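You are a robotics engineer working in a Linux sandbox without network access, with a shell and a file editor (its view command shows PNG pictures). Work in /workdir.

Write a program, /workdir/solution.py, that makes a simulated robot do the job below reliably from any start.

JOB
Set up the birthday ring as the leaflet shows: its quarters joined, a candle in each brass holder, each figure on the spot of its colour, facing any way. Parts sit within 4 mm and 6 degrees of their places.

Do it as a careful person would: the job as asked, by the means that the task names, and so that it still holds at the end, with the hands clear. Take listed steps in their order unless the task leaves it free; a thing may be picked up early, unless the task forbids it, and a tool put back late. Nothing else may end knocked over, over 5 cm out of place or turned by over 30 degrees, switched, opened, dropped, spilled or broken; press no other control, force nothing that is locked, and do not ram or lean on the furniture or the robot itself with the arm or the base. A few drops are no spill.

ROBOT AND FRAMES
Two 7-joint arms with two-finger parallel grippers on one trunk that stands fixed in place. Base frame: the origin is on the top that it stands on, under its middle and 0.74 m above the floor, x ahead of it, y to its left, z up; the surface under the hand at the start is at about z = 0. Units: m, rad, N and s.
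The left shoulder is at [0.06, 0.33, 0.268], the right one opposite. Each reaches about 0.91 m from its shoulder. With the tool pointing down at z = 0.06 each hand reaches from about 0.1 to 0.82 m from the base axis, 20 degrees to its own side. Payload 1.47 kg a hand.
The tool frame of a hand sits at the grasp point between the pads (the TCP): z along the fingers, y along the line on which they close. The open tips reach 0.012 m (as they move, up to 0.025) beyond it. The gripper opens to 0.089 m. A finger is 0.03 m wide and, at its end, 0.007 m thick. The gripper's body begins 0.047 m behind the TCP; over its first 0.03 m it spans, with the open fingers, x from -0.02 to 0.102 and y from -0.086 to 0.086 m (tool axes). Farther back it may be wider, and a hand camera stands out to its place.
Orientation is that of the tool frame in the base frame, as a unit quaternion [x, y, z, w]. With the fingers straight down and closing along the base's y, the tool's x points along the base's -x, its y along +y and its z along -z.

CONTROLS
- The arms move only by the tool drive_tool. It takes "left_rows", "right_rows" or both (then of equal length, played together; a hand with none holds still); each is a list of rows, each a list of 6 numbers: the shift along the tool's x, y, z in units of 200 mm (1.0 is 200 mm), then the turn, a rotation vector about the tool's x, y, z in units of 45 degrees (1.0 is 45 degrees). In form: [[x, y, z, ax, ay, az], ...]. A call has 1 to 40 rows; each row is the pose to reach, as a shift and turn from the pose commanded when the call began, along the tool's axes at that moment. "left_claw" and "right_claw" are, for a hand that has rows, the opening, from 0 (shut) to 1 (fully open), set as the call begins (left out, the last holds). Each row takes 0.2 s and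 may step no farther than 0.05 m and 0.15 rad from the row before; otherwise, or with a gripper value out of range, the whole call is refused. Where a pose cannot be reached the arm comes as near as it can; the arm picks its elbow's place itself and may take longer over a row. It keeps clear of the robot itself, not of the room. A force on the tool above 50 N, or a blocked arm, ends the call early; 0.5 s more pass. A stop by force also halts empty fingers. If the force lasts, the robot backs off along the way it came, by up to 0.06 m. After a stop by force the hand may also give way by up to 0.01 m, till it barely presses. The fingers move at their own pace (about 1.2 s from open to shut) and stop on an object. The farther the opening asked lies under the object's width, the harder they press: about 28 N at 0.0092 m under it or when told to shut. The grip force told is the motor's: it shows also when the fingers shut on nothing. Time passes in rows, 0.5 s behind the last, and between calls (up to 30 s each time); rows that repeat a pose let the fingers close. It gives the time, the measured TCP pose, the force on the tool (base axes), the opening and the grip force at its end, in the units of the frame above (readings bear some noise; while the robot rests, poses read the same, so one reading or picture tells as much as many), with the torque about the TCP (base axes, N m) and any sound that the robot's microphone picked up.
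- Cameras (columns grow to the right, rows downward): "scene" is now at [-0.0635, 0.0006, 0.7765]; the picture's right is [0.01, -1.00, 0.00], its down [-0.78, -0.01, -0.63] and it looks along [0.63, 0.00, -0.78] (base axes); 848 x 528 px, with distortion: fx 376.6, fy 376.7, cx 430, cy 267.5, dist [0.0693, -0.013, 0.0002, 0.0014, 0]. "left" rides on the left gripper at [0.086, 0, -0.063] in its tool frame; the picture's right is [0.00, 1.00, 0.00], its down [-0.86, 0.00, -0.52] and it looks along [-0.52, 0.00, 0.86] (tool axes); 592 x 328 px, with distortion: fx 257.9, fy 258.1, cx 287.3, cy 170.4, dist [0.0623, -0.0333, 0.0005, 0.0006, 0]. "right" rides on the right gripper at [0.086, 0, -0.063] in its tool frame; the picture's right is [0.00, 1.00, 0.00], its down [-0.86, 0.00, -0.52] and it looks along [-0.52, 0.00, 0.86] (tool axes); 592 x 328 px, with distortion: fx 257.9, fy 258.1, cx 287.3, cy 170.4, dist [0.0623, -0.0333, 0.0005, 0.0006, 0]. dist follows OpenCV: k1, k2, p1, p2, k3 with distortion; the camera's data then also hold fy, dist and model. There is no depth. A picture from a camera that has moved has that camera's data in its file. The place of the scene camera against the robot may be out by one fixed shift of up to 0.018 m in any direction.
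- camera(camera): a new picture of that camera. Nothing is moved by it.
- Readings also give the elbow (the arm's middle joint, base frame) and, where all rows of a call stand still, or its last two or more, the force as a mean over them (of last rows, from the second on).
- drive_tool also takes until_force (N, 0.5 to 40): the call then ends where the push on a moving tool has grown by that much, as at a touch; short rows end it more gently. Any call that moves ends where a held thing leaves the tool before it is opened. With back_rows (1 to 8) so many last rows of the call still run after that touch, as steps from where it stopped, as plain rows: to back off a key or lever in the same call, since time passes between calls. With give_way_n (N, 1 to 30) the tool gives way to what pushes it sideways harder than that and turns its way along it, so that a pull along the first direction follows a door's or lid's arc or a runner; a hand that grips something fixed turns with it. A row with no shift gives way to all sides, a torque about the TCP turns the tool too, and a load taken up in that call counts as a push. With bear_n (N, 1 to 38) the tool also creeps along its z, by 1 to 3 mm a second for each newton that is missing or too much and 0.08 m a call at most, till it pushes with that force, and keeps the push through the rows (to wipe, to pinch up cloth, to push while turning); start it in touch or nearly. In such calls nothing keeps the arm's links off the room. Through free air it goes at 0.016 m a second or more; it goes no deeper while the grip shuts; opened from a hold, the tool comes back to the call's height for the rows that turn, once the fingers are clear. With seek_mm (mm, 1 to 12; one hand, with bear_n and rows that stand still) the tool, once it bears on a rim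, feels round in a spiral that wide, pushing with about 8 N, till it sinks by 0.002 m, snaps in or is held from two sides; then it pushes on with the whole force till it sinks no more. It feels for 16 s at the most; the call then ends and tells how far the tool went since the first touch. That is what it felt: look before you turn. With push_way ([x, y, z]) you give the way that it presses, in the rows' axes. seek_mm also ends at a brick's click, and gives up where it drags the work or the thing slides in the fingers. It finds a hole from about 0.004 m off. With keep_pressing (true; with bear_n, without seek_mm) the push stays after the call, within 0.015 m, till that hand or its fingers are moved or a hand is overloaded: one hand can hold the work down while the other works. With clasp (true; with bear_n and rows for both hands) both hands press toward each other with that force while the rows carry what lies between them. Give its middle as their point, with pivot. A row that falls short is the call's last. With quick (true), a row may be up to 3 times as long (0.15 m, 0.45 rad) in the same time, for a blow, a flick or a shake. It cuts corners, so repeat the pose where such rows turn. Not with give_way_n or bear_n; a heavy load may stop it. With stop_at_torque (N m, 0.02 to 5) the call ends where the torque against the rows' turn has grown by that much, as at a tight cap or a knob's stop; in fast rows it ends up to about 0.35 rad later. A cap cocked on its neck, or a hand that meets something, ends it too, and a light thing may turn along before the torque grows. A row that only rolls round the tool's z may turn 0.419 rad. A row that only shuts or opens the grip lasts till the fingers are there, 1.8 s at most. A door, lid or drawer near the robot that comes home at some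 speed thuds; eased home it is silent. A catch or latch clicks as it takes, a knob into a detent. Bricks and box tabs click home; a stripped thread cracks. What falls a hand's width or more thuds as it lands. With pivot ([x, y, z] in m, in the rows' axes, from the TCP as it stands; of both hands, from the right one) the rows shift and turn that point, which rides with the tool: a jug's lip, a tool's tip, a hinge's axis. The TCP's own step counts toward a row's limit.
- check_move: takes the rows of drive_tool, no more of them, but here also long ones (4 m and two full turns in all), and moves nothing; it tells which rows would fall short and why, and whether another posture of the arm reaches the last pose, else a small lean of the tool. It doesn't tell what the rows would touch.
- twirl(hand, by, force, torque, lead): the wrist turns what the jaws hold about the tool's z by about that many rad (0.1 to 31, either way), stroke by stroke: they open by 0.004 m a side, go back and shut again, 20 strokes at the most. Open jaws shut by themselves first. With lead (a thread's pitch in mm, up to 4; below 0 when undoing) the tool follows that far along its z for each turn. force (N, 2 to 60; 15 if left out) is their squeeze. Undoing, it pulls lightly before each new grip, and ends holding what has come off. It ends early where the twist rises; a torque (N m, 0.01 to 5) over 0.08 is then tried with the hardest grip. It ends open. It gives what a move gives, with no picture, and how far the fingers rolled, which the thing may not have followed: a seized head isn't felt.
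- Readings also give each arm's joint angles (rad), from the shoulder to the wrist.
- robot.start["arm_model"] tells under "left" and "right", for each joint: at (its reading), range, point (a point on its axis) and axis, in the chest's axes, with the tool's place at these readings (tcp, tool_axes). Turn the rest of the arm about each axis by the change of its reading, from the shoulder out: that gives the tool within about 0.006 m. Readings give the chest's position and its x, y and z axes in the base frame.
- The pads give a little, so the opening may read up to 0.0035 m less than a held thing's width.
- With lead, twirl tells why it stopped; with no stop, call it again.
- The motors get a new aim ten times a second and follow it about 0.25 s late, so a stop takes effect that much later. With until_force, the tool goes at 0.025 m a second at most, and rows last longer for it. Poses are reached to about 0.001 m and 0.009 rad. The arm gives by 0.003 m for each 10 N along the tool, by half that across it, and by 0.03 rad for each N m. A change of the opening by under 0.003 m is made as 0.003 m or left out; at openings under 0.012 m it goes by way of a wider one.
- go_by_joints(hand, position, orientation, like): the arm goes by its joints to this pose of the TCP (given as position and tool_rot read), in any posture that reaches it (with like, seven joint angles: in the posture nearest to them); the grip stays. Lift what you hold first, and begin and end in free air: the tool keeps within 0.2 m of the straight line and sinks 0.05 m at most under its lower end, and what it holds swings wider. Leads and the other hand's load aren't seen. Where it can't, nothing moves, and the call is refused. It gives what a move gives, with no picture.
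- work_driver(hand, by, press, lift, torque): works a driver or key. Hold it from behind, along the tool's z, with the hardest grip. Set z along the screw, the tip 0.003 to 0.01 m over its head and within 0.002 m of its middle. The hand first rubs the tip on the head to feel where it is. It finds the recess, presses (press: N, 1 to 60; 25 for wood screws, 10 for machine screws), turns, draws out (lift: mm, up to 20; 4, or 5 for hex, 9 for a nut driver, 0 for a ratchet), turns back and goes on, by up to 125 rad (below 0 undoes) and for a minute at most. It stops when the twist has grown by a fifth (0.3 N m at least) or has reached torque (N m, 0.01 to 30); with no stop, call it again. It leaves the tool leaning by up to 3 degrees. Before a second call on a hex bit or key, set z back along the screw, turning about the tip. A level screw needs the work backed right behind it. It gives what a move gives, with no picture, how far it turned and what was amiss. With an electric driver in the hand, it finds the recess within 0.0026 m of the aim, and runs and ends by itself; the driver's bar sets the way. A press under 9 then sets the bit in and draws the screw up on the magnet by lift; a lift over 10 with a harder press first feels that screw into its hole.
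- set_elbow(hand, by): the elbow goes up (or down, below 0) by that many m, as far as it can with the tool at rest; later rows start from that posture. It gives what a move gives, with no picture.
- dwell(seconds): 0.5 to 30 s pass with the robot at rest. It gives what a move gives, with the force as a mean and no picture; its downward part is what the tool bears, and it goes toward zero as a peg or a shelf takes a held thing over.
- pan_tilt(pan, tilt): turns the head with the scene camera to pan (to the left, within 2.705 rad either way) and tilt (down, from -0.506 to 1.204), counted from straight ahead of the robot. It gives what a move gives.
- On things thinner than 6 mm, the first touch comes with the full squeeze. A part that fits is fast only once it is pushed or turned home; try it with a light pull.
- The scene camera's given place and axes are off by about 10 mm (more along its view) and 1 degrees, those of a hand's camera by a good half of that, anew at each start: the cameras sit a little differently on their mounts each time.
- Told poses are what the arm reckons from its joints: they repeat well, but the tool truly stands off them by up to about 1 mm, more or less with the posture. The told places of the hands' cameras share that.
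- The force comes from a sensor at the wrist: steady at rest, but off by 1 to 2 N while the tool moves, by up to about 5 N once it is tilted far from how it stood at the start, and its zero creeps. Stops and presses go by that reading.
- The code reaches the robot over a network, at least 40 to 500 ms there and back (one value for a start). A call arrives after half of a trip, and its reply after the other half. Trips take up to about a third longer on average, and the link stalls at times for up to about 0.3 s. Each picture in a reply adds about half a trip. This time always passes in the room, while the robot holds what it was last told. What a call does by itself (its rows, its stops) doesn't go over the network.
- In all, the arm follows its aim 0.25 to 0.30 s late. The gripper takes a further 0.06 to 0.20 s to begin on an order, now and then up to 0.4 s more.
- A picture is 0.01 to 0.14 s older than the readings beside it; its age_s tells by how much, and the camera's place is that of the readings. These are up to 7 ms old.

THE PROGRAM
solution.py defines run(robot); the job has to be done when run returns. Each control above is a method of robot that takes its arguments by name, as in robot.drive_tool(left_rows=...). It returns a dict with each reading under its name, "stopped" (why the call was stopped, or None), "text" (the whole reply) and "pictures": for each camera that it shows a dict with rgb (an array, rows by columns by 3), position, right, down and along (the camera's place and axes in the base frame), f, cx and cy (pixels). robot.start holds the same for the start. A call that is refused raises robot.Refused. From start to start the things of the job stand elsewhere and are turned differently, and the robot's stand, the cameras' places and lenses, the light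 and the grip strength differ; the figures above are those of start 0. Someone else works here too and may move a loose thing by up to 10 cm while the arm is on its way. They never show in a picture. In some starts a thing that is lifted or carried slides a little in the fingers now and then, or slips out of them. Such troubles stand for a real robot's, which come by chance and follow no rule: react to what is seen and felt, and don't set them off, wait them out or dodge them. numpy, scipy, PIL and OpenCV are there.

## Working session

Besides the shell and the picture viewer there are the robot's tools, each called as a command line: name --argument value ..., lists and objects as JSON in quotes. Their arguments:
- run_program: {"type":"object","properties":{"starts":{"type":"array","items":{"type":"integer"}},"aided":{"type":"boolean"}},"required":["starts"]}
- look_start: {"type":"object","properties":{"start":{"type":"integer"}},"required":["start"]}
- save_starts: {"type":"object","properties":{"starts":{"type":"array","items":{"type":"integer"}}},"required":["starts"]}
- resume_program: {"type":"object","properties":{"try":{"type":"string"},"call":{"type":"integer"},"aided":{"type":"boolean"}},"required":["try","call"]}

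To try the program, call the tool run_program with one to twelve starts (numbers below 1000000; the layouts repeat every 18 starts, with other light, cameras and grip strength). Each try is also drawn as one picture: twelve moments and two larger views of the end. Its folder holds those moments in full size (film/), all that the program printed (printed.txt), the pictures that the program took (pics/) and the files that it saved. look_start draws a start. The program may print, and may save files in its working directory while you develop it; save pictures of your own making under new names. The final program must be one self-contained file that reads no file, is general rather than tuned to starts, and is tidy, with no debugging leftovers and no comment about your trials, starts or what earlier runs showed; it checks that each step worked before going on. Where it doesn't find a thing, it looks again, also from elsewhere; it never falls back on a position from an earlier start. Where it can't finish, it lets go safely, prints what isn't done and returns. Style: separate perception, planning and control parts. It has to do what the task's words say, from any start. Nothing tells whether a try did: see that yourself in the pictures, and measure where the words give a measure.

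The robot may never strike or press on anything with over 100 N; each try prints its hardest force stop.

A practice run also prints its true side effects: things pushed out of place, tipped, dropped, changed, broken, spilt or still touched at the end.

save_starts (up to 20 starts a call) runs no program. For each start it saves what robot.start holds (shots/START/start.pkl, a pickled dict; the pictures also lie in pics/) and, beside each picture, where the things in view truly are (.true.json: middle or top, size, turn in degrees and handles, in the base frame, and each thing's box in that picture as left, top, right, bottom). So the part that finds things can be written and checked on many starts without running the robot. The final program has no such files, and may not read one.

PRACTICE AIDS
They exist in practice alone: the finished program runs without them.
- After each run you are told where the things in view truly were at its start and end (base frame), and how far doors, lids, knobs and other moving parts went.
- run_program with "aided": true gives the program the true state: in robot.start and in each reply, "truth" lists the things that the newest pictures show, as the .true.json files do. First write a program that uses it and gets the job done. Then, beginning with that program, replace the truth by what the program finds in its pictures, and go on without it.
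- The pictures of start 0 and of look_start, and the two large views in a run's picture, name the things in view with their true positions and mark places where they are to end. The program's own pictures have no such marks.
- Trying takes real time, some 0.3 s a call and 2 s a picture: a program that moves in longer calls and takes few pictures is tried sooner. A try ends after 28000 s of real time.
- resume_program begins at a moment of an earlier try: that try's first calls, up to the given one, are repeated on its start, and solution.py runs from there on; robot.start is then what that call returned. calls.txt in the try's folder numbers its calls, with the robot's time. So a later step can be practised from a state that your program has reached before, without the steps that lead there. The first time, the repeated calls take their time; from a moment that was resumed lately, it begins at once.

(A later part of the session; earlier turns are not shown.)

```bash
cd /workdir && wc -l src/*.py rec.py && cat src/a_head.py src/b_geom.py
```

```text
    21 src/a_head.py
   488 src/b_geom.py
    39 src/c_colours.py
   290 src/d_view.py
   137 src/e_search.py
   153 src/f_scene.py
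    79 src/g_grasp.py
   187 src/h_space.py
   285 src/i_plan.py
   121 src/k_arm.py
   125 src/l_look.py
   147 src/m_handle.py
   147 src/n_job.py
    83 rec.py
  2302 total
"""Sets up the wooden birthday ring in the order of its leaflet.

The file has five parts: geometry (models of the parts and of the robot),
perception (colours, pose fitting, search), planning (grasps, free space, the
ring's site), control (guarded moves, pick, insert) and the job itself.
Lengths are in metres and angles in radians, but outlines are given in mm.
"""
import itertools
from dataclasses import dataclass, field
from functools import lru_cache

import cv2
import numpy as np
from scipy import ndimage
from scipy.spatial import ConvexHull
from scipy.spatial.transform import Rotation

MM = 1e-3
DEG = np.pi / 180
UP = np.array([0.0, 0.0, 1.0])


# =============================================================================
# Geometry: poses
# =============================================================================

def rotation(vector):
    """Rotation matrix of a rotation vector."""
    return cv2.Rodrigues(np.asarray(vector, float))[0]


def rotation_vector(matrix):
    return Rotation.from_matrix(matrix).as_rotvec()


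def rot_x(angle):
    return rotation([angle, 0, 0])


def rot_y(angle):
    return rotation([0, angle, 0])


def rot_z(angle):
    return rotation([0, 0, angle])


def pose(position=(0, 0, 0), axes=None):
    """A 4 x 4 pose from a position and a rotation matrix."""
    result = np.eye(4)
    result[:3, 3] = position
    if axes is not None:
        result[:3, :3] = axes
    return result


def inverse(T):
    return pose(-T[:3, :3].T @ T[:3, 3], T[:3, :3].T)


def apply(T, points):
    return np.asarray(points) @ T[:3, :3].T + T[:3, 3]


def shifted(T, shift):
    return pose(T[:3, 3] + shift, T[:3, :3])


def turned(T, vector, about):
    """The pose turned by a rotation vector about a point."""
    turn = rotation(vector)
    return pose(about + turn @ (T[:3, 3] - about), turn @ T[:3, :3])


def unit(vector):
    vector = np.asarray(vector, float)
    return vector / (np.linalg.norm(vector, axis=-1, keepdims=True) + 1e-12)


def wrap(angle):
    return (angle + np.pi) % (2 * np.pi) - np.pi


def swing(start, end):
    """The shortest rotation vector that takes one direction to another."""
    axis = np.cross(start, end)
    if np.linalg.norm(axis) < 1e-9 and np.dot(start, end) < 0:
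        return np.pi * unit(np.cross(start, [0.6, 0.8, 0.1]))
    return unit(axis) * np.arctan2(np.linalg.norm(axis), np.dot(start, end))


def difference(first, second, point):
    """How far a point moves, and by what angle, between two poses of one thing."""
    motion = second @ inverse(first)
    return np.linalg.norm(apply(motion, point) - point), np.linalg.norm(rotation_vector(motion[:3, :3]))


def tilt_of(T):
    """The angle between a part's axis and the vertical."""
    return np.arccos(np.clip(T[2, 2], -1, 1))


def yaw_of(T):
    return np.arctan2(T[1, 0], T[0, 0])


def polar(radius, angle):
    return np.array([radius * np.cos(angle), radius * np.sin(angle), 0.0])


def tool_axes(azimuth, lean=(0, 0, 0)):
    """Fingers down and the camera towards the azimuth, then leant by a level rotation vector."""
    return rotation(lean) @ rot_z(azimuth) @ np.diag([1.0, -1.0, -1.0])


def azimuth_and_lean(T):
    """The inverse of tool_axes."""
    lean = swing(-UP, T[:3, 2])
    return yaw_of(rotation(-lean) @ T[:3, :3]), lean


# =============================================================================
# Geometry: shapes as unions of convex solids
# =============================================================================

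MATERIALS = ("red", "green", "blue", "yellow", "orange", "pink", "purple", "white", "brass",
             "wax", "brown", "wood", "board", "table", "floor", "black", "hole")
MATERIAL = {name: index for index, name in enumerate(MATERIALS)}


class Shape:
    """Convex solids, each given as (material, corners in mm), with samples of edges and faces."""

    def __init__(self, solids, spacing=1.5 * MM, sidedness=1):
        self.sidedness = sidedness
        hulls = [ConvexHull(np.array(corners, float) * MM) for _, corners in solids]
        planes = [np.unique(hull.equations.round(7), axis=0) for hull in hulls]
        self.materials = np.array([MATERIAL[material] for material, _ in solids])
        self.planes = np.concatenate(planes)
        self.first_plane = np.cumsum([0] + [len(block) for block in planes[:-1]])
        self.solid_corners = [hull.points[hull.vertices] for hull in hulls]
        self.corners = np.concatenate(self.solid_corners)
        self.middle = (self.corners.min(0) + self.corners.max(0)) / 2
        self.half_size = self.corners.max(0) - self.middle
        self.radius = np.linalg.norm(self.corners - self.middle, axis=1).max()
        self._sample_edges(hulls, spacing)
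        self._sample_faces(hulls, 2 * spacing)
        outline = np.concatenate([self.corners, self.edge_points])
        cells = np.floor(outline / min(2 * spacing, 5 * MM))
        self.probes = outline[np.unique(cells, axis=0, return_index=True)[1]]

    def _sample_edges(self, hulls, spacing):
        rows = []
        for index, hull in enumerate(hulls):
            normals = hull.equations[:, :3]
            for face, side in itertools.product(range(len(normals)), range(3)):
                other = hull.neighbors[face, side]
                if other < face or normals[face] @ normals[other] > 0.9999:
                    continue
                a, b = hull.points[np.delete(hull.simplices[face], side)]
                count = max(1, round(np.linalg.norm(b - a) / spacing))
                for share in (np.arange(count) + 0.5) / count:
                    rows.append([*(a + share * (b - a)), *unit(b - a),
                                 *normals[face], *normals[other], index])
        rows = np.array(rows)
        points, first, second = rows[:, :3], rows[:, 6:9], rows[:, 9:12]
        material = self.materials[rows[:, 12].astype(int)]
        seam = np.zeros(len(rows), bool)
        for probe in (points + 2e-5 * (first - second), points + 2e-5 * (second - first)):
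            seam |= ((self.solid_distances(probe) < 0)
                     & (self.materials == material[:, None])).any(1)
        self.edge_points, self.edge_tangents = points[~seam], rows[~seam, 3:6]
        self.edge_normals = first[~seam], second[~seam]
        self.edge_materials = material[~seam]

    def _sample_faces(self, hulls, spacing):
        corners = np.concatenate([hull.points[hull.simplices] for hull in hulls])
        normals = np.concatenate([hull.equations[:, :3] for hull in hulls])
        materials = np.repeat(self.materials, [len(hull.simplices) for hull in hulls])
        sides = corners[:, 1:] - corners[:, :1]
        areas = np.cumsum(np.linalg.norm(np.cross(sides[:, 0], sides[:, 1]), axis=1) / 2)
        steps = np.arange(0.5, areas[-1] / spacing ** 2)
        face = np.searchsorted(areas, steps * spacing ** 2)
        shares = np.outer(steps, [0.754877666, 0.569840291]) % 1
        shares = np.where(shares.sum(1, keepdims=True) > 1, 1 - shares, shares)
        points = corners[face, 0] + np.einsum("nk,nkd->nd", shares, sides[face])
        bare = self.solid_distances(points + 2e-5 * normals[face]).min(1) > 0
        self.face_points, self.face_normals = points[bare], normals[face][bare]
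        self.face_materials = materials[face][bare]

    def solid_distances(self, points):
        """For each point and solid a lower bound of their distance, negative inside."""
        heights = points @ self.planes[:, :3].T + self.planes[:, 3]
        return np.maximum.reduceat(heights, self.first_plane, axis=1)

    def distance(self, points, far=0.03):
        """A lower bound of the distance to the nearest point, up to far."""
        points = points[(np.abs(points - self.middle) < self.half_size + far).all(1)]
        return min(far, self.solid_distances(points).min()) if len(points) else far

    def cast(self, origin, directions):
        """For rays in the shape's frame: where each enters (inf if it misses) and the material."""
        slope = (directions @ self.planes[:, :3].T).astype(np.float32)
        height = (self.planes[:, :3] @ origin + self.planes[:, 3]).astype(np.float32)
        slope[slope == 0] = 1e-12
        reach = -height / slope
        enter = np.maximum.reduceat(np.where(slope < 0, reach, 0), self.first_plane, axis=1)
        leave = np.minimum.reduceat(np.where(slope > 0, reach, np.inf), self.first_plane, axis=1)
        enter[enter >= leave] = np.inf
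        depth = enter.min(1)
        return depth, np.where(np.isfinite(depth), self.materials[enter.argmin(1)], -1)


def circle(radius, middle=(0, 0), count=24):
    angles = np.arange(count) * 2 * np.pi / count
    return np.c_[np.cos(angles), np.sin(angles)] * radius + middle


def prism(outline, low, high):
    return [(x, y, z) for x, y in outline for z in (low, high)]


def box(xs, ys, zs):
    return list(itertools.product(xs, ys, zs))


def cutout(outline):
    """A piece of a figure: an outline in x and z, as thick as the figures are."""
    return [(x, y, z) for x, z in outline for y in (-6, 6)]


def taper(low, low_half_width, high, high_half_width):
    return cutout([(-low_half_width, low), (low_half_width, low),
                   (-high_half_width, high), (high_half_width, high)])


# =============================================================================
# Geometry: the parts of the birthday ring
# =============================================================================

RING_INNER, RING_MIDDLE, RING_OUTER = 85.6 * MM, 110 * MM, 134.4 * MM
RING_HEIGHT = 20 * MM
PEG_LENGTH = 14 * MM
HOLDER_HEIGHT = 29 * MM
CANDLE_SEAT = 15 * MM
FIGURE_THICKNESS = 12 * MM

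# Each quarter's place in the ring, and the spots beside its tenon and beside its socket.
QUARTERS = {"blue": (0, "green", "white"), "red": (90 * DEG, "yellow", "pink"),
            "green": (-90 * DEG, "orange", "blue"), "yellow": (180 * DEG, "purple", "red")}
# The colour of each figure's spot, in the order of the leaflet.
FIGURES = {"star": "yellow", "boat": "blue", "tree": "green", "lighthouse": "white",
           "house": "purple", "four": "red", "heart": "pink", "fish": "orange"}

FURNITURE = ("table", "counter", "leaflet", "peg board", "quarter board")
# The floors of the holes in each kind of thing that has any.
HOLES = {"peg board": np.array(box((-111, -37, 37, 111), (-93, -31, 31, 93), (6,))) * MM,
         "holder": np.array([CANDLE_SEAT * UP]),
         **dict.fromkeys(QUARTERS, np.array([polar(RING_MIDDLE, degrees * DEG) for degrees in (-30, 30, 0)])
                         + (RING_HEIGHT - PEG_LENGTH) * UP)}


def quarter_solids(colour):
    """A quarter about the ring's centre, with x through its middle and the tenon at -45 degrees."""
    def arc(radius, degrees):
        return polar(radius / MM, degrees * DEG)[:2]

    def at_end(degrees, outline):
        return [rot_z(degrees * DEG)[:2, :2] @ point for point in outline]

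    inner, outer = RING_INNER / MM, RING_OUTER / MM
    bounds = np.linspace(-41, 37, 17)
    slices = [[arc(RING_INNER, degrees), arc(RING_OUTER, degrees)] for degrees in bounds]
    outlines = [first + second for first, second in zip(slices, slices[1:])]
    socket_floor = at_end(45, [(inner - 0.9, -12.3), (outer - 0.5, -12.3)])
    outlines += [
        slices[0] + at_end(-45, [(inner, 0.6), (outer, 0.6)]),
        at_end(-45, [(103.6, 0.6), (116.4, 0.6), (119.3, -10.7), (100.7, -10.7)]),
        slices[-1] + socket_floor,
        socket_floor[:1] + at_end(45, [(inner, -0.6), (102.4, -0.6), (99.3, -12.3)]),
        socket_floor[1:] + at_end(45, [(outer, -0.6), (117.6, -0.6), (120.7, -12.3)])]
    solids = [(colour, prism(outline, 0, 20)) for outline in outlines]
    for degrees, spot in zip((-30, 30), QUARTERS[colour][1:]):
        solids.append((spot, prism(circle(17, arc(RING_MIDDLE, degrees), 40), 19, 20.05)))
    for degrees in (-30, 0, 30):
        solids.append(("hole", prism(circle(9, arc(RING_MIDDLE, degrees)), 19, 20.1)))
    return solids


def figure_solids(name):
    """A figure over the foot of its peg, with x along its width."""
    def star_point(angle):
        corners = [(0, 0), (8.6, -36 * DEG), (20.6, 0), (8.6, 36 * DEG)]
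        return cutout([polar(radius, angle + off)[:2] + (0, 45.5) for radius, off in corners])

    def heart_half(side):
        return cutout([*circle(10.5, (8.3 * side, 50)), (0, 25.2)])

    def stem(colour, height):
        return colour, box((-4, 4), (-5.9, 5.9), (17, height))

    bodies = {
        "star": [stem("blue", 38)] + [("yellow", star_point((90 + 72 * k) * DEG)) for k in range(5)],
        "boat": [("blue", taper(17, 12, 29, 20)), ("brown", taper(29, 2, 71, 2)),
                 ("red", cutout([(-2, 32), (-17, 32), (-2, 63)])),
                 ("white", cutout([(2, 32), (19, 32), (2, 69)]))],
        "tree": [stem("brown", 27), ("green", taper(27, 18.6, 46, 7)),
                 ("green", taper(46, 13.4, 71, 0))],
        "lighthouse": [("white", taper(17, 12, 32, 9.6)), ("red", taper(32, 9.6, 44, 8.3)),
                       ("white", taper(44, 8.3, 58, 6.8)), ("yellow", taper(58, 5, 66, 5)),
                       ("black", taper(66, 8, 75, 0))],
        "house": [("purple", taper(17, 14, 43, 14)), ("white", taper(43, 18.4, 61, 0))],
        "four": [("red", box((-9.8, -0.8), (-6, 6), (17, 71))), ("red", taper(31, 18, 39, 18)),
                 ("red", cutout([(-0.8, 71), (-0.8, 56.5), (10, 39), (18, 39)]))],
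        "heart": [stem("green", 31), ("pink", heart_half(-1)), ("pink", heart_half(1))],
        "fish": [stem("blue", 31), ("orange", cutout(circle((14.7, 12), (-5.3, 41)))),
                 ("orange", cutout([(7, 41), (20, 29.5), (20, 52.5)]))]}
    return [("wood", prism(circle(7.3), 0, 14)), ("wood", prism(circle(11), 14, 17))] + bodies[name]


def round_solids(name):
    """A holder or a candle over its foot."""
    if name == "holder":
        return [("brass", prism(circle(7.3), 0, 14)), ("brass", prism(circle(10.5), 14, 29))]
    return [("wax", prism(circle(6), 0, 80) + prism(circle(4.6), 80, 85.5)
             + prism(circle(1.5), 80, 90))]


def furniture_solids(name):
    """The boards about their middles, the leaflet over its foot, the rest about the table's far left corner."""
    return {
        "table": [("table", box((-900, 0), (-860, 0), (-0.3, 0)))],
        "counter": [("white", box((-900, -171), (25, 500), (-100, 145))),
                    ("white", box((-900, -152), (7, 500), (145, 170))),
                    ("black", box((-900, -152), (75, 500), (170, 600)))],
        "leaflet": [("white", [(x, y, z) for x, z in ((0, 0), (-150, 270), (-150, 0)) for y in (-215, 215)])],
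        "quarter board": [("board", box((-149, 149), (-114, 114), (0, 9)))],
        "peg board": [("board", box((-139, 139), (-118, 118), (0, 20)))]
        + [("hole", prism(circle(8, hole / MM, 12), 19, 20.1)) for hole in HOLES["peg board"][:, :2]]}[name]


@lru_cache(maxsize=None)
def shape_of(kind):
    if kind in FURNITURE:
        return Shape(furniture_solids(kind), 4 * MM if "board" in kind else 10 * MM)
    if kind in QUARTERS:
        return Shape(quarter_solids(kind), 2 * MM)
    return Shape(figure_solids(kind)) if kind in FIGURES else Shape(round_solids(kind), sidedness=0)


@dataclass(eq=False)
class Part:
    """A part of the set: its kind, its pose (None while it is lost) and whether it is in place."""
    kind: str
    T: np.ndarray = None
    placed: bool = False
    last_seen: np.ndarray = None

    def forget(self):
        self.last_seen, self.T, self.placed = self.middle, None, False

    @property
    def shape(self):
        return shape_of(self.kind)

    @property
    def middle(self):
        return apply(self.T, self.shape.middle)

    @property
    def upright(self):
        return tilt_of(self.T) < 20 * DEG


# =============================================================================
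# Geometry: the robot
# =============================================================================

MAX_GAP = 0.0888
PAD_HALF_WIDTH = 15.5 * MM
CAMERA_PLACE = np.array([0.086, 0, -0.063])


def fingertip_reach(gap):
    """How far the fingertips lie beyond the TCP; the linkage swings them out as they close."""
    return 0.012 + 0.055 * (np.sqrt(1 - ((gap / 2 - 0.009) / 0.055) ** 2) - 0.764)


@lru_cache(maxsize=None)
def hand_shape(gap_mm, fingers_only=False):
    """The gripper, its camera and the flange in the tool frame, at an opening in whole mm."""
    tip, half = fingertip_reach(gap_mm * MM) / MM, gap_mm / 2
    solids = []
    for side in (-1, 1):
        def slab(half_width, outline):
            return [(x, side * y, z) for x in (-half_width, half_width) for y, z in outline]

        pad = [(half, tip - 39), (half + 7, tip - 39), (half, tip - 2), (half + 7, tip - 2)]
        solids += [slab(15.5, pad) + slab(13.5, [(half, tip), (half + 7, tip)]),
                   slab(8.5, [(half + y, tip - z) for y in (7, 13.5) for z in (8, 42)]),
                   slab(15, [(half + 1, tip - 39), (half + 16, tip - 39), (half + 18, tip - 46),
                             (min(half + 20, 45), -50), (min(half + 2, 30), -50)])]
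        if not fingers_only:
            elbow = min(half + 51, half * 0.75 + 55)
            solids.append(slab(10, [(half + 16, tip - 42), (half + 33, tip - 58), (half + 10, -50),
                                    (elbow, -37 - 0.013 * half ** 2), (elbow, -48 - 0.011 * half ** 2),
                                    (50, -62 - 0.55 * half)]))
    if not fingers_only:
        def section(back, front, half_width, z):
            return [(x, y * side, z) for side in (-1, 1) for x, y in (
                (back, half_width - 14), (back + 10, half_width),
                (front - 10, half_width), (front, half_width - 14))]

        solids += [section(-22, 30, 47, -46) + section(-25, 33, 54, -56)
                   + section(-33, 36, 52, -105) + section(-39, 39, 45, -152),
                   box((-61, -25), (-18, 18), (-121, -81)),
                   [(x, y, z) for x, z in ((71, -78), (90, -99), (112, -86), (100, -64), (86, -66))
                    for y in (-16, 16)],
                   [(x, y, z) for x, z in ((35, -127), (35, -112), (80, -82), (86, -94))
                    for y in (-7, 7)],
                   prism(circle(41, count=12), -200, -150), box((-12, 12), (-55, 55), (-177, -152))]
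    return Shape([("black", corners) for corners in solids], 5 * MM)


class Kinematics:
    """One arm's joints, from the model that the robot tells."""

    def __init__(self, model, chest):
        self.zero = np.array(model["at"])
        self.limits = np.array(model["range"])
        self.points = np.array(model["point"]) + chest
        self.axes = unit(model["axis"])
        self.tool = pose(np.array(model["tcp"]) + chest,
                         Rotation.from_matrix(np.array(model["tool_axes"]).T).as_matrix())
        self.shoulder, self.sense = self.points[0], np.sign(self.axes[0, 2])

    def forward(self, joints):
        """The tool's pose, and a point on each joint's axis and that axis."""
        turn, shift = np.eye(3), np.zeros(3)
        points, axes = np.empty((7, 3)), np.empty((7, 3))
        for index, change in enumerate(joints - self.zero):
            points[index], axes[index] = turn @ self.points[index] + shift, turn @ self.axes[index]
            turn = turn @ rotation(self.axes[index] * change)
            shift = points[index] - turn @ self.points[index]
        return pose(shift, turn) @ self.tool, points, axes

    def heading(self, position):
        return np.arctan2(*(position - self.shoulder)[1::-1])

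    def solve(self, T, joints, rounds=30):
        """Joints near the given ones that reach the pose with the elbow upright, or None."""
        joints = np.array(joints, float)
        for _ in range(rounds):
            reached, points, axes = self.forward(joints)
            turn = cv2.Rodrigues(T[:3, :3] @ reached[:3, :3].T)[0].ravel()
            error = np.r_[T[:3, 3] - reached[:3, 3], 0.3 * turn]
            if np.abs(error).max() < 3e-4:
                return joints
            jacobian = np.c_[np.cross(axes, reached[:3, 3] - points), 0.3 * axes].T
            jacobian[:, 2] *= 0.3
            step = jacobian.T @ np.linalg.solve(jacobian @ jacobian.T + 2e-4 * np.eye(6), error)
            step[2] *= 0.3
            joints += step * min(1, 0.5 / np.abs(step).max())
        return None

    def posture(self, T):
        """The plain, elbow-up joints for a pose, or None where they come near a limit."""
        heading = self.heading(T[:3, 3])
        azimuth, lean = azimuth_and_lean(T)
        roll = wrap(azimuth - heading)
        joints = np.array([self.sense * heading, 0.3, 0, 1.9, 0, 0.95, -self.sense * roll])
        steps = 1 + int(np.linalg.norm(lean) / (20 * DEG))
        for share in np.arange(1, steps + 1) / steps:
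            axes = tool_axes(azimuth, share * lean)
            # The wrist's place is kept while the tool is leant, so that no step is out of reach.
            position = T[:3, 3] + 0.25 * (axes[:, 2] - T[:3, 2])
            joints = self.solve(pose(position, axes), joints)
            if joints is None:
                return None
        return joints if self.at_ease(joints, 0.25) else None

    def at_ease(self, joints, margin):
        """Whether all joints keep this far from their limits and the elbow from being stretched."""
        room = np.minimum(joints - self.limits[:, 0], self.limits[:, 1] - joints)
        return room.min() > margin and joints[3] > 0.4 + margin

    def links(self, joints):
        """Points along the middle of the forearm and the wrist."""
        tool, points, _ = self.forward(joints)
        flange = apply(tool, (0, 0, -0.21))
        return np.concatenate([np.linspace(points[3], points[5], 8), np.linspace(points[5], flange, 3)])

    def line(self, start, end, joints=None, step=0.04, turn=0.13):
        """Poses along a straight line; the tool rolls the way that keeps its joint in range."""
        (first, first_lean), (last, last_lean) = azimuth_and_lean(start), azimuth_and_lean(end)
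        first = wrap(first - self.heading(start[:3, 3]))
        last = wrap(last - self.heading(end[:3, 3]))
        if joints is not None:
            first = wrap(first + self.sense * joints[6]) - self.sense * joints[6]
        shift = end[:3, 3] - start[:3, 3]
        angle = (abs(last - first + self.heading(end[:3, 3]) - self.heading(start[:3, 3]))
                 + np.linalg.norm(last_lean - first_lean))
        count = 1 + int(max(np.linalg.norm(shift) / step, angle / turn))
        poses = []
        for share in np.arange(1, count + 1) / count:
            position = start[:3, 3] + share * shift
            azimuth = self.heading(position) + first + share * (last - first)
            poses.append(pose(position, tool_axes(azimuth, first_lean + share * (last_lean - first_lean))))
        return poses
```

```bash
cd /workdir && cat src/k_arm.py src/l_look.py
```

```text
# =============================================================================
# Control: the arms
# =============================================================================

PARKING = {"left": pose((0.44, 0.40, 0.32), tool_axes(0)), "right": pose((0.50, -0.42, 0.30), tool_axes(0))}
TOUCH = 4.0


class Mishap(Exception):
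    """Something is not as it was expected, so the scene has to be looked at and planned anew."""


class Arm:
    """Moves one hand to poses in the base frame and takes its pictures."""

    def __init__(self, robot, side):
        self.robot, self.side, self.reading = robot, side, robot.start
        self.kinematics = Kinematics(robot.start["arm_model"][side], robot.start["chest position"])
        self.camera = Camera()
        self.told_aim = self.told
        self.parked = False
        self.view = None
        self.load = self.grasp = None

    def read(self, name):
        return np.array(self.reading[f"{self.side}_{name}"])

    @property
    def told(self):
        return pose(self.read("position"), Rotation.from_quat(self.read("tool_rot")).as_matrix())

    @property
    def T(self):
        return shifted(self.told, self.camera.offset)

    @property
    def aim(self):
        return shifted(self.told_aim, self.camera.offset)

    @property
    def gap(self):
        return float(self.read("finger_gap"))

    def drive(self, poses, gap=None, **options):
        """Plays poses as rows of one call; returns whether the hand got to the last."""
        steps = [inverse(self.aim) @ T for T in poses]
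        options[f"{self.side}_rows"] = [
            [*(step[:3, 3] / 0.2).tolist(), *(rotation_vector(step[:3, :3]) / (45 * DEG)).tolist()]
            for step in steps]
        if gap is not None:
            options[f"{self.side}_claw"] = float(np.clip(gap / MAX_GAP, 0, 1))
        self.reading, self.parked = self.robot.drive_tool(**options), False
        arrived = not self.reading["stopped"] and "out of reach" not in self.reading["text"]
        self.told_aim = shifted(poses[-1], -self.camera.offset) if arrived else self.told
        if self.load and self.gap < self.grasp.width - 6 * MM:
            load, self.load = self.load, None
            load.T = self.T @ inverse(self.grasp.T)
            load.forget()
            raise Mishap(f"the {load.kind} slipped out of the fingers")
        return arrived

    def follow(self, poses, gap=None, **options):
        """Plays any number of poses; returns whether the hand got to the last."""
        return all(self.drive(poses[start:start + 20], gap, **options) for start in range(0, len(poses), 20))

    def go(self, corners, gap=None, step=0.04, **options):
        """Goes through poses on straight lines."""
        poses = []
        for start, end in zip([self.aim, *corners], corners):
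            poses += self.kinematics.line(start, end, self.read("joint angles"), step)
        return self.follow(poses, gap, **options)

    def feel(self, corners, step=0.04, force=TOUCH):
        """Goes slowly through poses and stops at a touch; returns whether there was none."""
        return self.go(corners, step=step, until_force=force)

    def set_gap(self, gap):
        self.drive([self.aim], gap)

    def look(self):
        picture = self.robot.camera(camera=self.side)["pictures"][self.side]
        self.view = View(picture, self.camera, self.told, self.gap)
        if self.load:
            self.load.T = self.view.tool @ inverse(self.grasp.T)
        return self.view


class Pilot:
    """Takes the hands through the free space of the scene, one at a time."""

    def __init__(self, robot, scene):
        self.scene = scene
        self.arms = self.left, self.right = Arm(robot, "left"), Arm(robot, "right")

    def travel(self, arm, end, gap=None):
        for other in self.arms:
            if other is not arm:
                self.park(other)
        self._travel(arm, end, gap)

    def park(self, arm):
        if not arm.parked:
            self._travel(arm, PARKING[arm.side], None)
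            arm.parked = True

    def _travel(self, arm, end, gap):
        carried = [(hand_shape(round(max(arm.gap, gap or 0) / MM)), np.eye(4))]
        if arm.load:
            carried.append((arm.load.shape, inverse(arm.grasp.T)))
        around = Surroundings(self.scene, [arm.load])
        for _ in range(3):
            route = find_route(around, arm.kinematics, arm.read("joint angles"), arm.aim, end, carried)
            if route:
                if not arm.follow(route, gap):
                    raise Mishap(f"the {arm.side} hand was stopped on its way")
                return
            home = polar(-0.015, arm.kinematics.heading(arm.aim[:3, 3]))
            arm.feel([shifted(arm.aim, home + 0.03 * UP)])
        raise Mishap(f"there is no free way for the {arm.side} hand")


# =============================================================================
# Control: looking
# =============================================================================

# Poses that scan the work area, as x, y, z and the camera's azimuth in degrees.
SCAN = {"right": ((0.58, -0.10, 0.19, 90), (0.66, -0.05, 0.19, 0), (0.68, -0.27, 0.19, 0),
                  (0.56, -0.33, 0.19, -90), (0.50, -0.42, 0.30, 0)),
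        "left": ((0.48, 0.17, 0.19, -90), (0.64, 0.17, 0.19, -90), (0.68, 0.10, 0.19, 0), (0.68, 0.30, 0.19, 0),
                 (0.66, 0.35, 0.20, 90), (0.50, 0.35, 0.20, 90), (0.50, 0.28, 0.19, 150))}
# Poses round the blue quarter that calibrate the right camera, as azimuth, pitch and
# roll in degrees and distance; the left hand mirrors them.
ORBIT = ((0, 0, 0, 0.11), (-60, 20, 0, 0.14), (-100, 0, 0, 0.12),
         (20, 0, 22, 0.15), (80, -15, 0, 0.15), (125, 0, 0, 0.14))
OVERVIEW = {"right": pose((0.56, -0.05, 0.28), tool_axes(0)), "left": pose((0.56, 0.08, 0.26), tool_axes(0))}


class Lookout:
    """Moves the hands' cameras about in order to find the things and to measure them."""

    def __init__(self, pilot, scene):
        self.pilot, self.scene = pilot, scene

    def first_survey(self):
        """Calibrates both cameras on the blue quarter and finds everything, from high above."""
        left, right = self.pilot.arms
        unwound = pose((0.42, 0.27, 0.32), tool_axes(90 * DEG * np.sign(left.read("joint angles")[6])))
        views = self._views_from(left, [PARKING["left"]], [unwound])
        blues = []
        for arm in (right, left):
            orbit, blue = self._calibrate(arm)
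            views += orbit[:2] + self._views_from(arm, self._scan(arm))
            matching = [view for view in orbit + views
                        if view.camera is arm.camera and agreement([view], shape_of("blue"), blue) > 0.3]
            blues.append(apply(calibrate(matching, shape_of("blue"), blue), shape_of("blue").middle))
        right.parked = True
        if np.linalg.norm(blues[0] - blues[1]) < 4 * MM:
            left.camera.offset = left.camera.offset + blues[0] - blues[1]
        self.scene.find_table(views)
        self.scene.find(views, self.scene.lost())

    def _calibrate(self, arm):
        """Returns an overview, views all round the blue quarter, and its pose."""
        shape, mirror = shape_of("blue"), 1 if arm.side == "right" else -1
        for attempt in range(4):
            views = self._views_from(arm, [shifted(OVERVIEW[arm.side], (0, 0.04 * mirror * attempt, 0))])
            search = Search(views, (0.33, -0.25, 0.02), (0.75, 0.25, 0.02))
            guesses = search.candidates(shape, "blue", [np.eye(3)], [0], (1, 1, 0, 0, 0, 1), 1 + attempt)
            if not guesses:
                continue
            point = np.clip(apply(guesses[0], shape.middle), (0.45, -0.14, 0), (0.6, 0.14, 1))
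            poses = []
            for azimuth, pitch, roll, distance in ORBIT:
                axes = tool_axes(mirror * azimuth * DEG) @ rot_y(pitch * DEG) @ rot_x(mirror * roll * DEG)
                poses.append(pose(point + 5 * MM * UP - distance * axes[:, 2], axes))
            orbit = self._views_from(arm, [T for T in poses if arm.kinematics.posture(T) is not None])
            blue = calibrate(orbit, shape, guesses[0])
            if sum(agreement([view], shape, blue) > 0.75 for view in orbit) >= max(4, len(orbit) - 1):
                return views + orbit, blue
            arm.camera.correction, arm.camera.offset = np.eye(4), np.zeros(3)
        raise Mishap(f"the {arm.side} camera could not be calibrated on the blue quarter")

    @staticmethod
    def _scan(arm):
        return [pose(row[:3], tool_axes(row[3] * DEG)) for row in SCAN[arm.side]]

    @staticmethod
    def _views_from(arm, poses, via=()):
        """Views from poses that lie so high that straight lines between them are free."""
        views = []
        for T in poses:
            arm.go([*via, T])
            views.append(arm.look())
        return views

    def _visit(self, arm, poses):
        """Views from those of the poses to which there is a free way."""
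        views = []
        for T in poses:
            try:
                self.pilot.travel(arm, T, MAX_GAP)
            except Mishap:
                continue
            views.append(arm.look())
        return views

    def views_of(self, point, count):
        """Views of a point from several sides, by the arm at work if it can take them."""
        around = Surroundings(self.scene)
        options = [(arm, find_viewpoints(around, arm.kinematics, arm.view, point, count)) for arm in self.pilot.arms]
        arm, poses = min(options, key=lambda option: (
            np.linalg.norm(point - option[0].kinematics.shoulder) + 0.15 * option[0].parked - len(option[1])))
        if poses and np.linalg.norm(poses[0] - arm.aim) > np.linalg.norm(poses[-1] - arm.aim):
            poses.reverse()
        return self._visit(arm, poses)

    def search_near(self, point):
        """Looks again at all that lies round a point, and searches there for what is lost."""
        views = self.views_of(point, 4)
        self.scene.check(views)
        reach = np.array([0.2, 0.2, 1])
        area = np.clip([point - reach, point + reach], *WORK_AREA)
        if views and self.scene.lost():
            self.scene.find(views, self.scene.lost(), area)
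        return views

    def search_everywhere(self):
        """Scans the whole work area again."""
        views = []
        for arm in sorted(self.pilot.arms, key=lambda arm: arm.parked):
            views += self._visit(arm, [OVERVIEW[arm.side], *self._scan(arm)])
        self.scene.check(views)
        self.scene.find(views, self.scene.lost())

    def inspect(self, site):
        """Measures all parts of the ring anew, each from several sides."""
        arm, views = self.pilot.left, []
        for turn in np.arange(-120, 121, 60) * DEG:
            azimuth = arm.kinematics.heading(site[:3, 3]) + turn
            views += self._visit(arm, [pose(site[:3, 3] + polar(0.03, azimuth) + 0.19 * UP, tool_axes(azimuth))])
        self.scene.check(views)
        for part in self.scene.parts:
            if part.T is not None:
                self.scene.refit(part, best_views(views, part.middle, 5))
```

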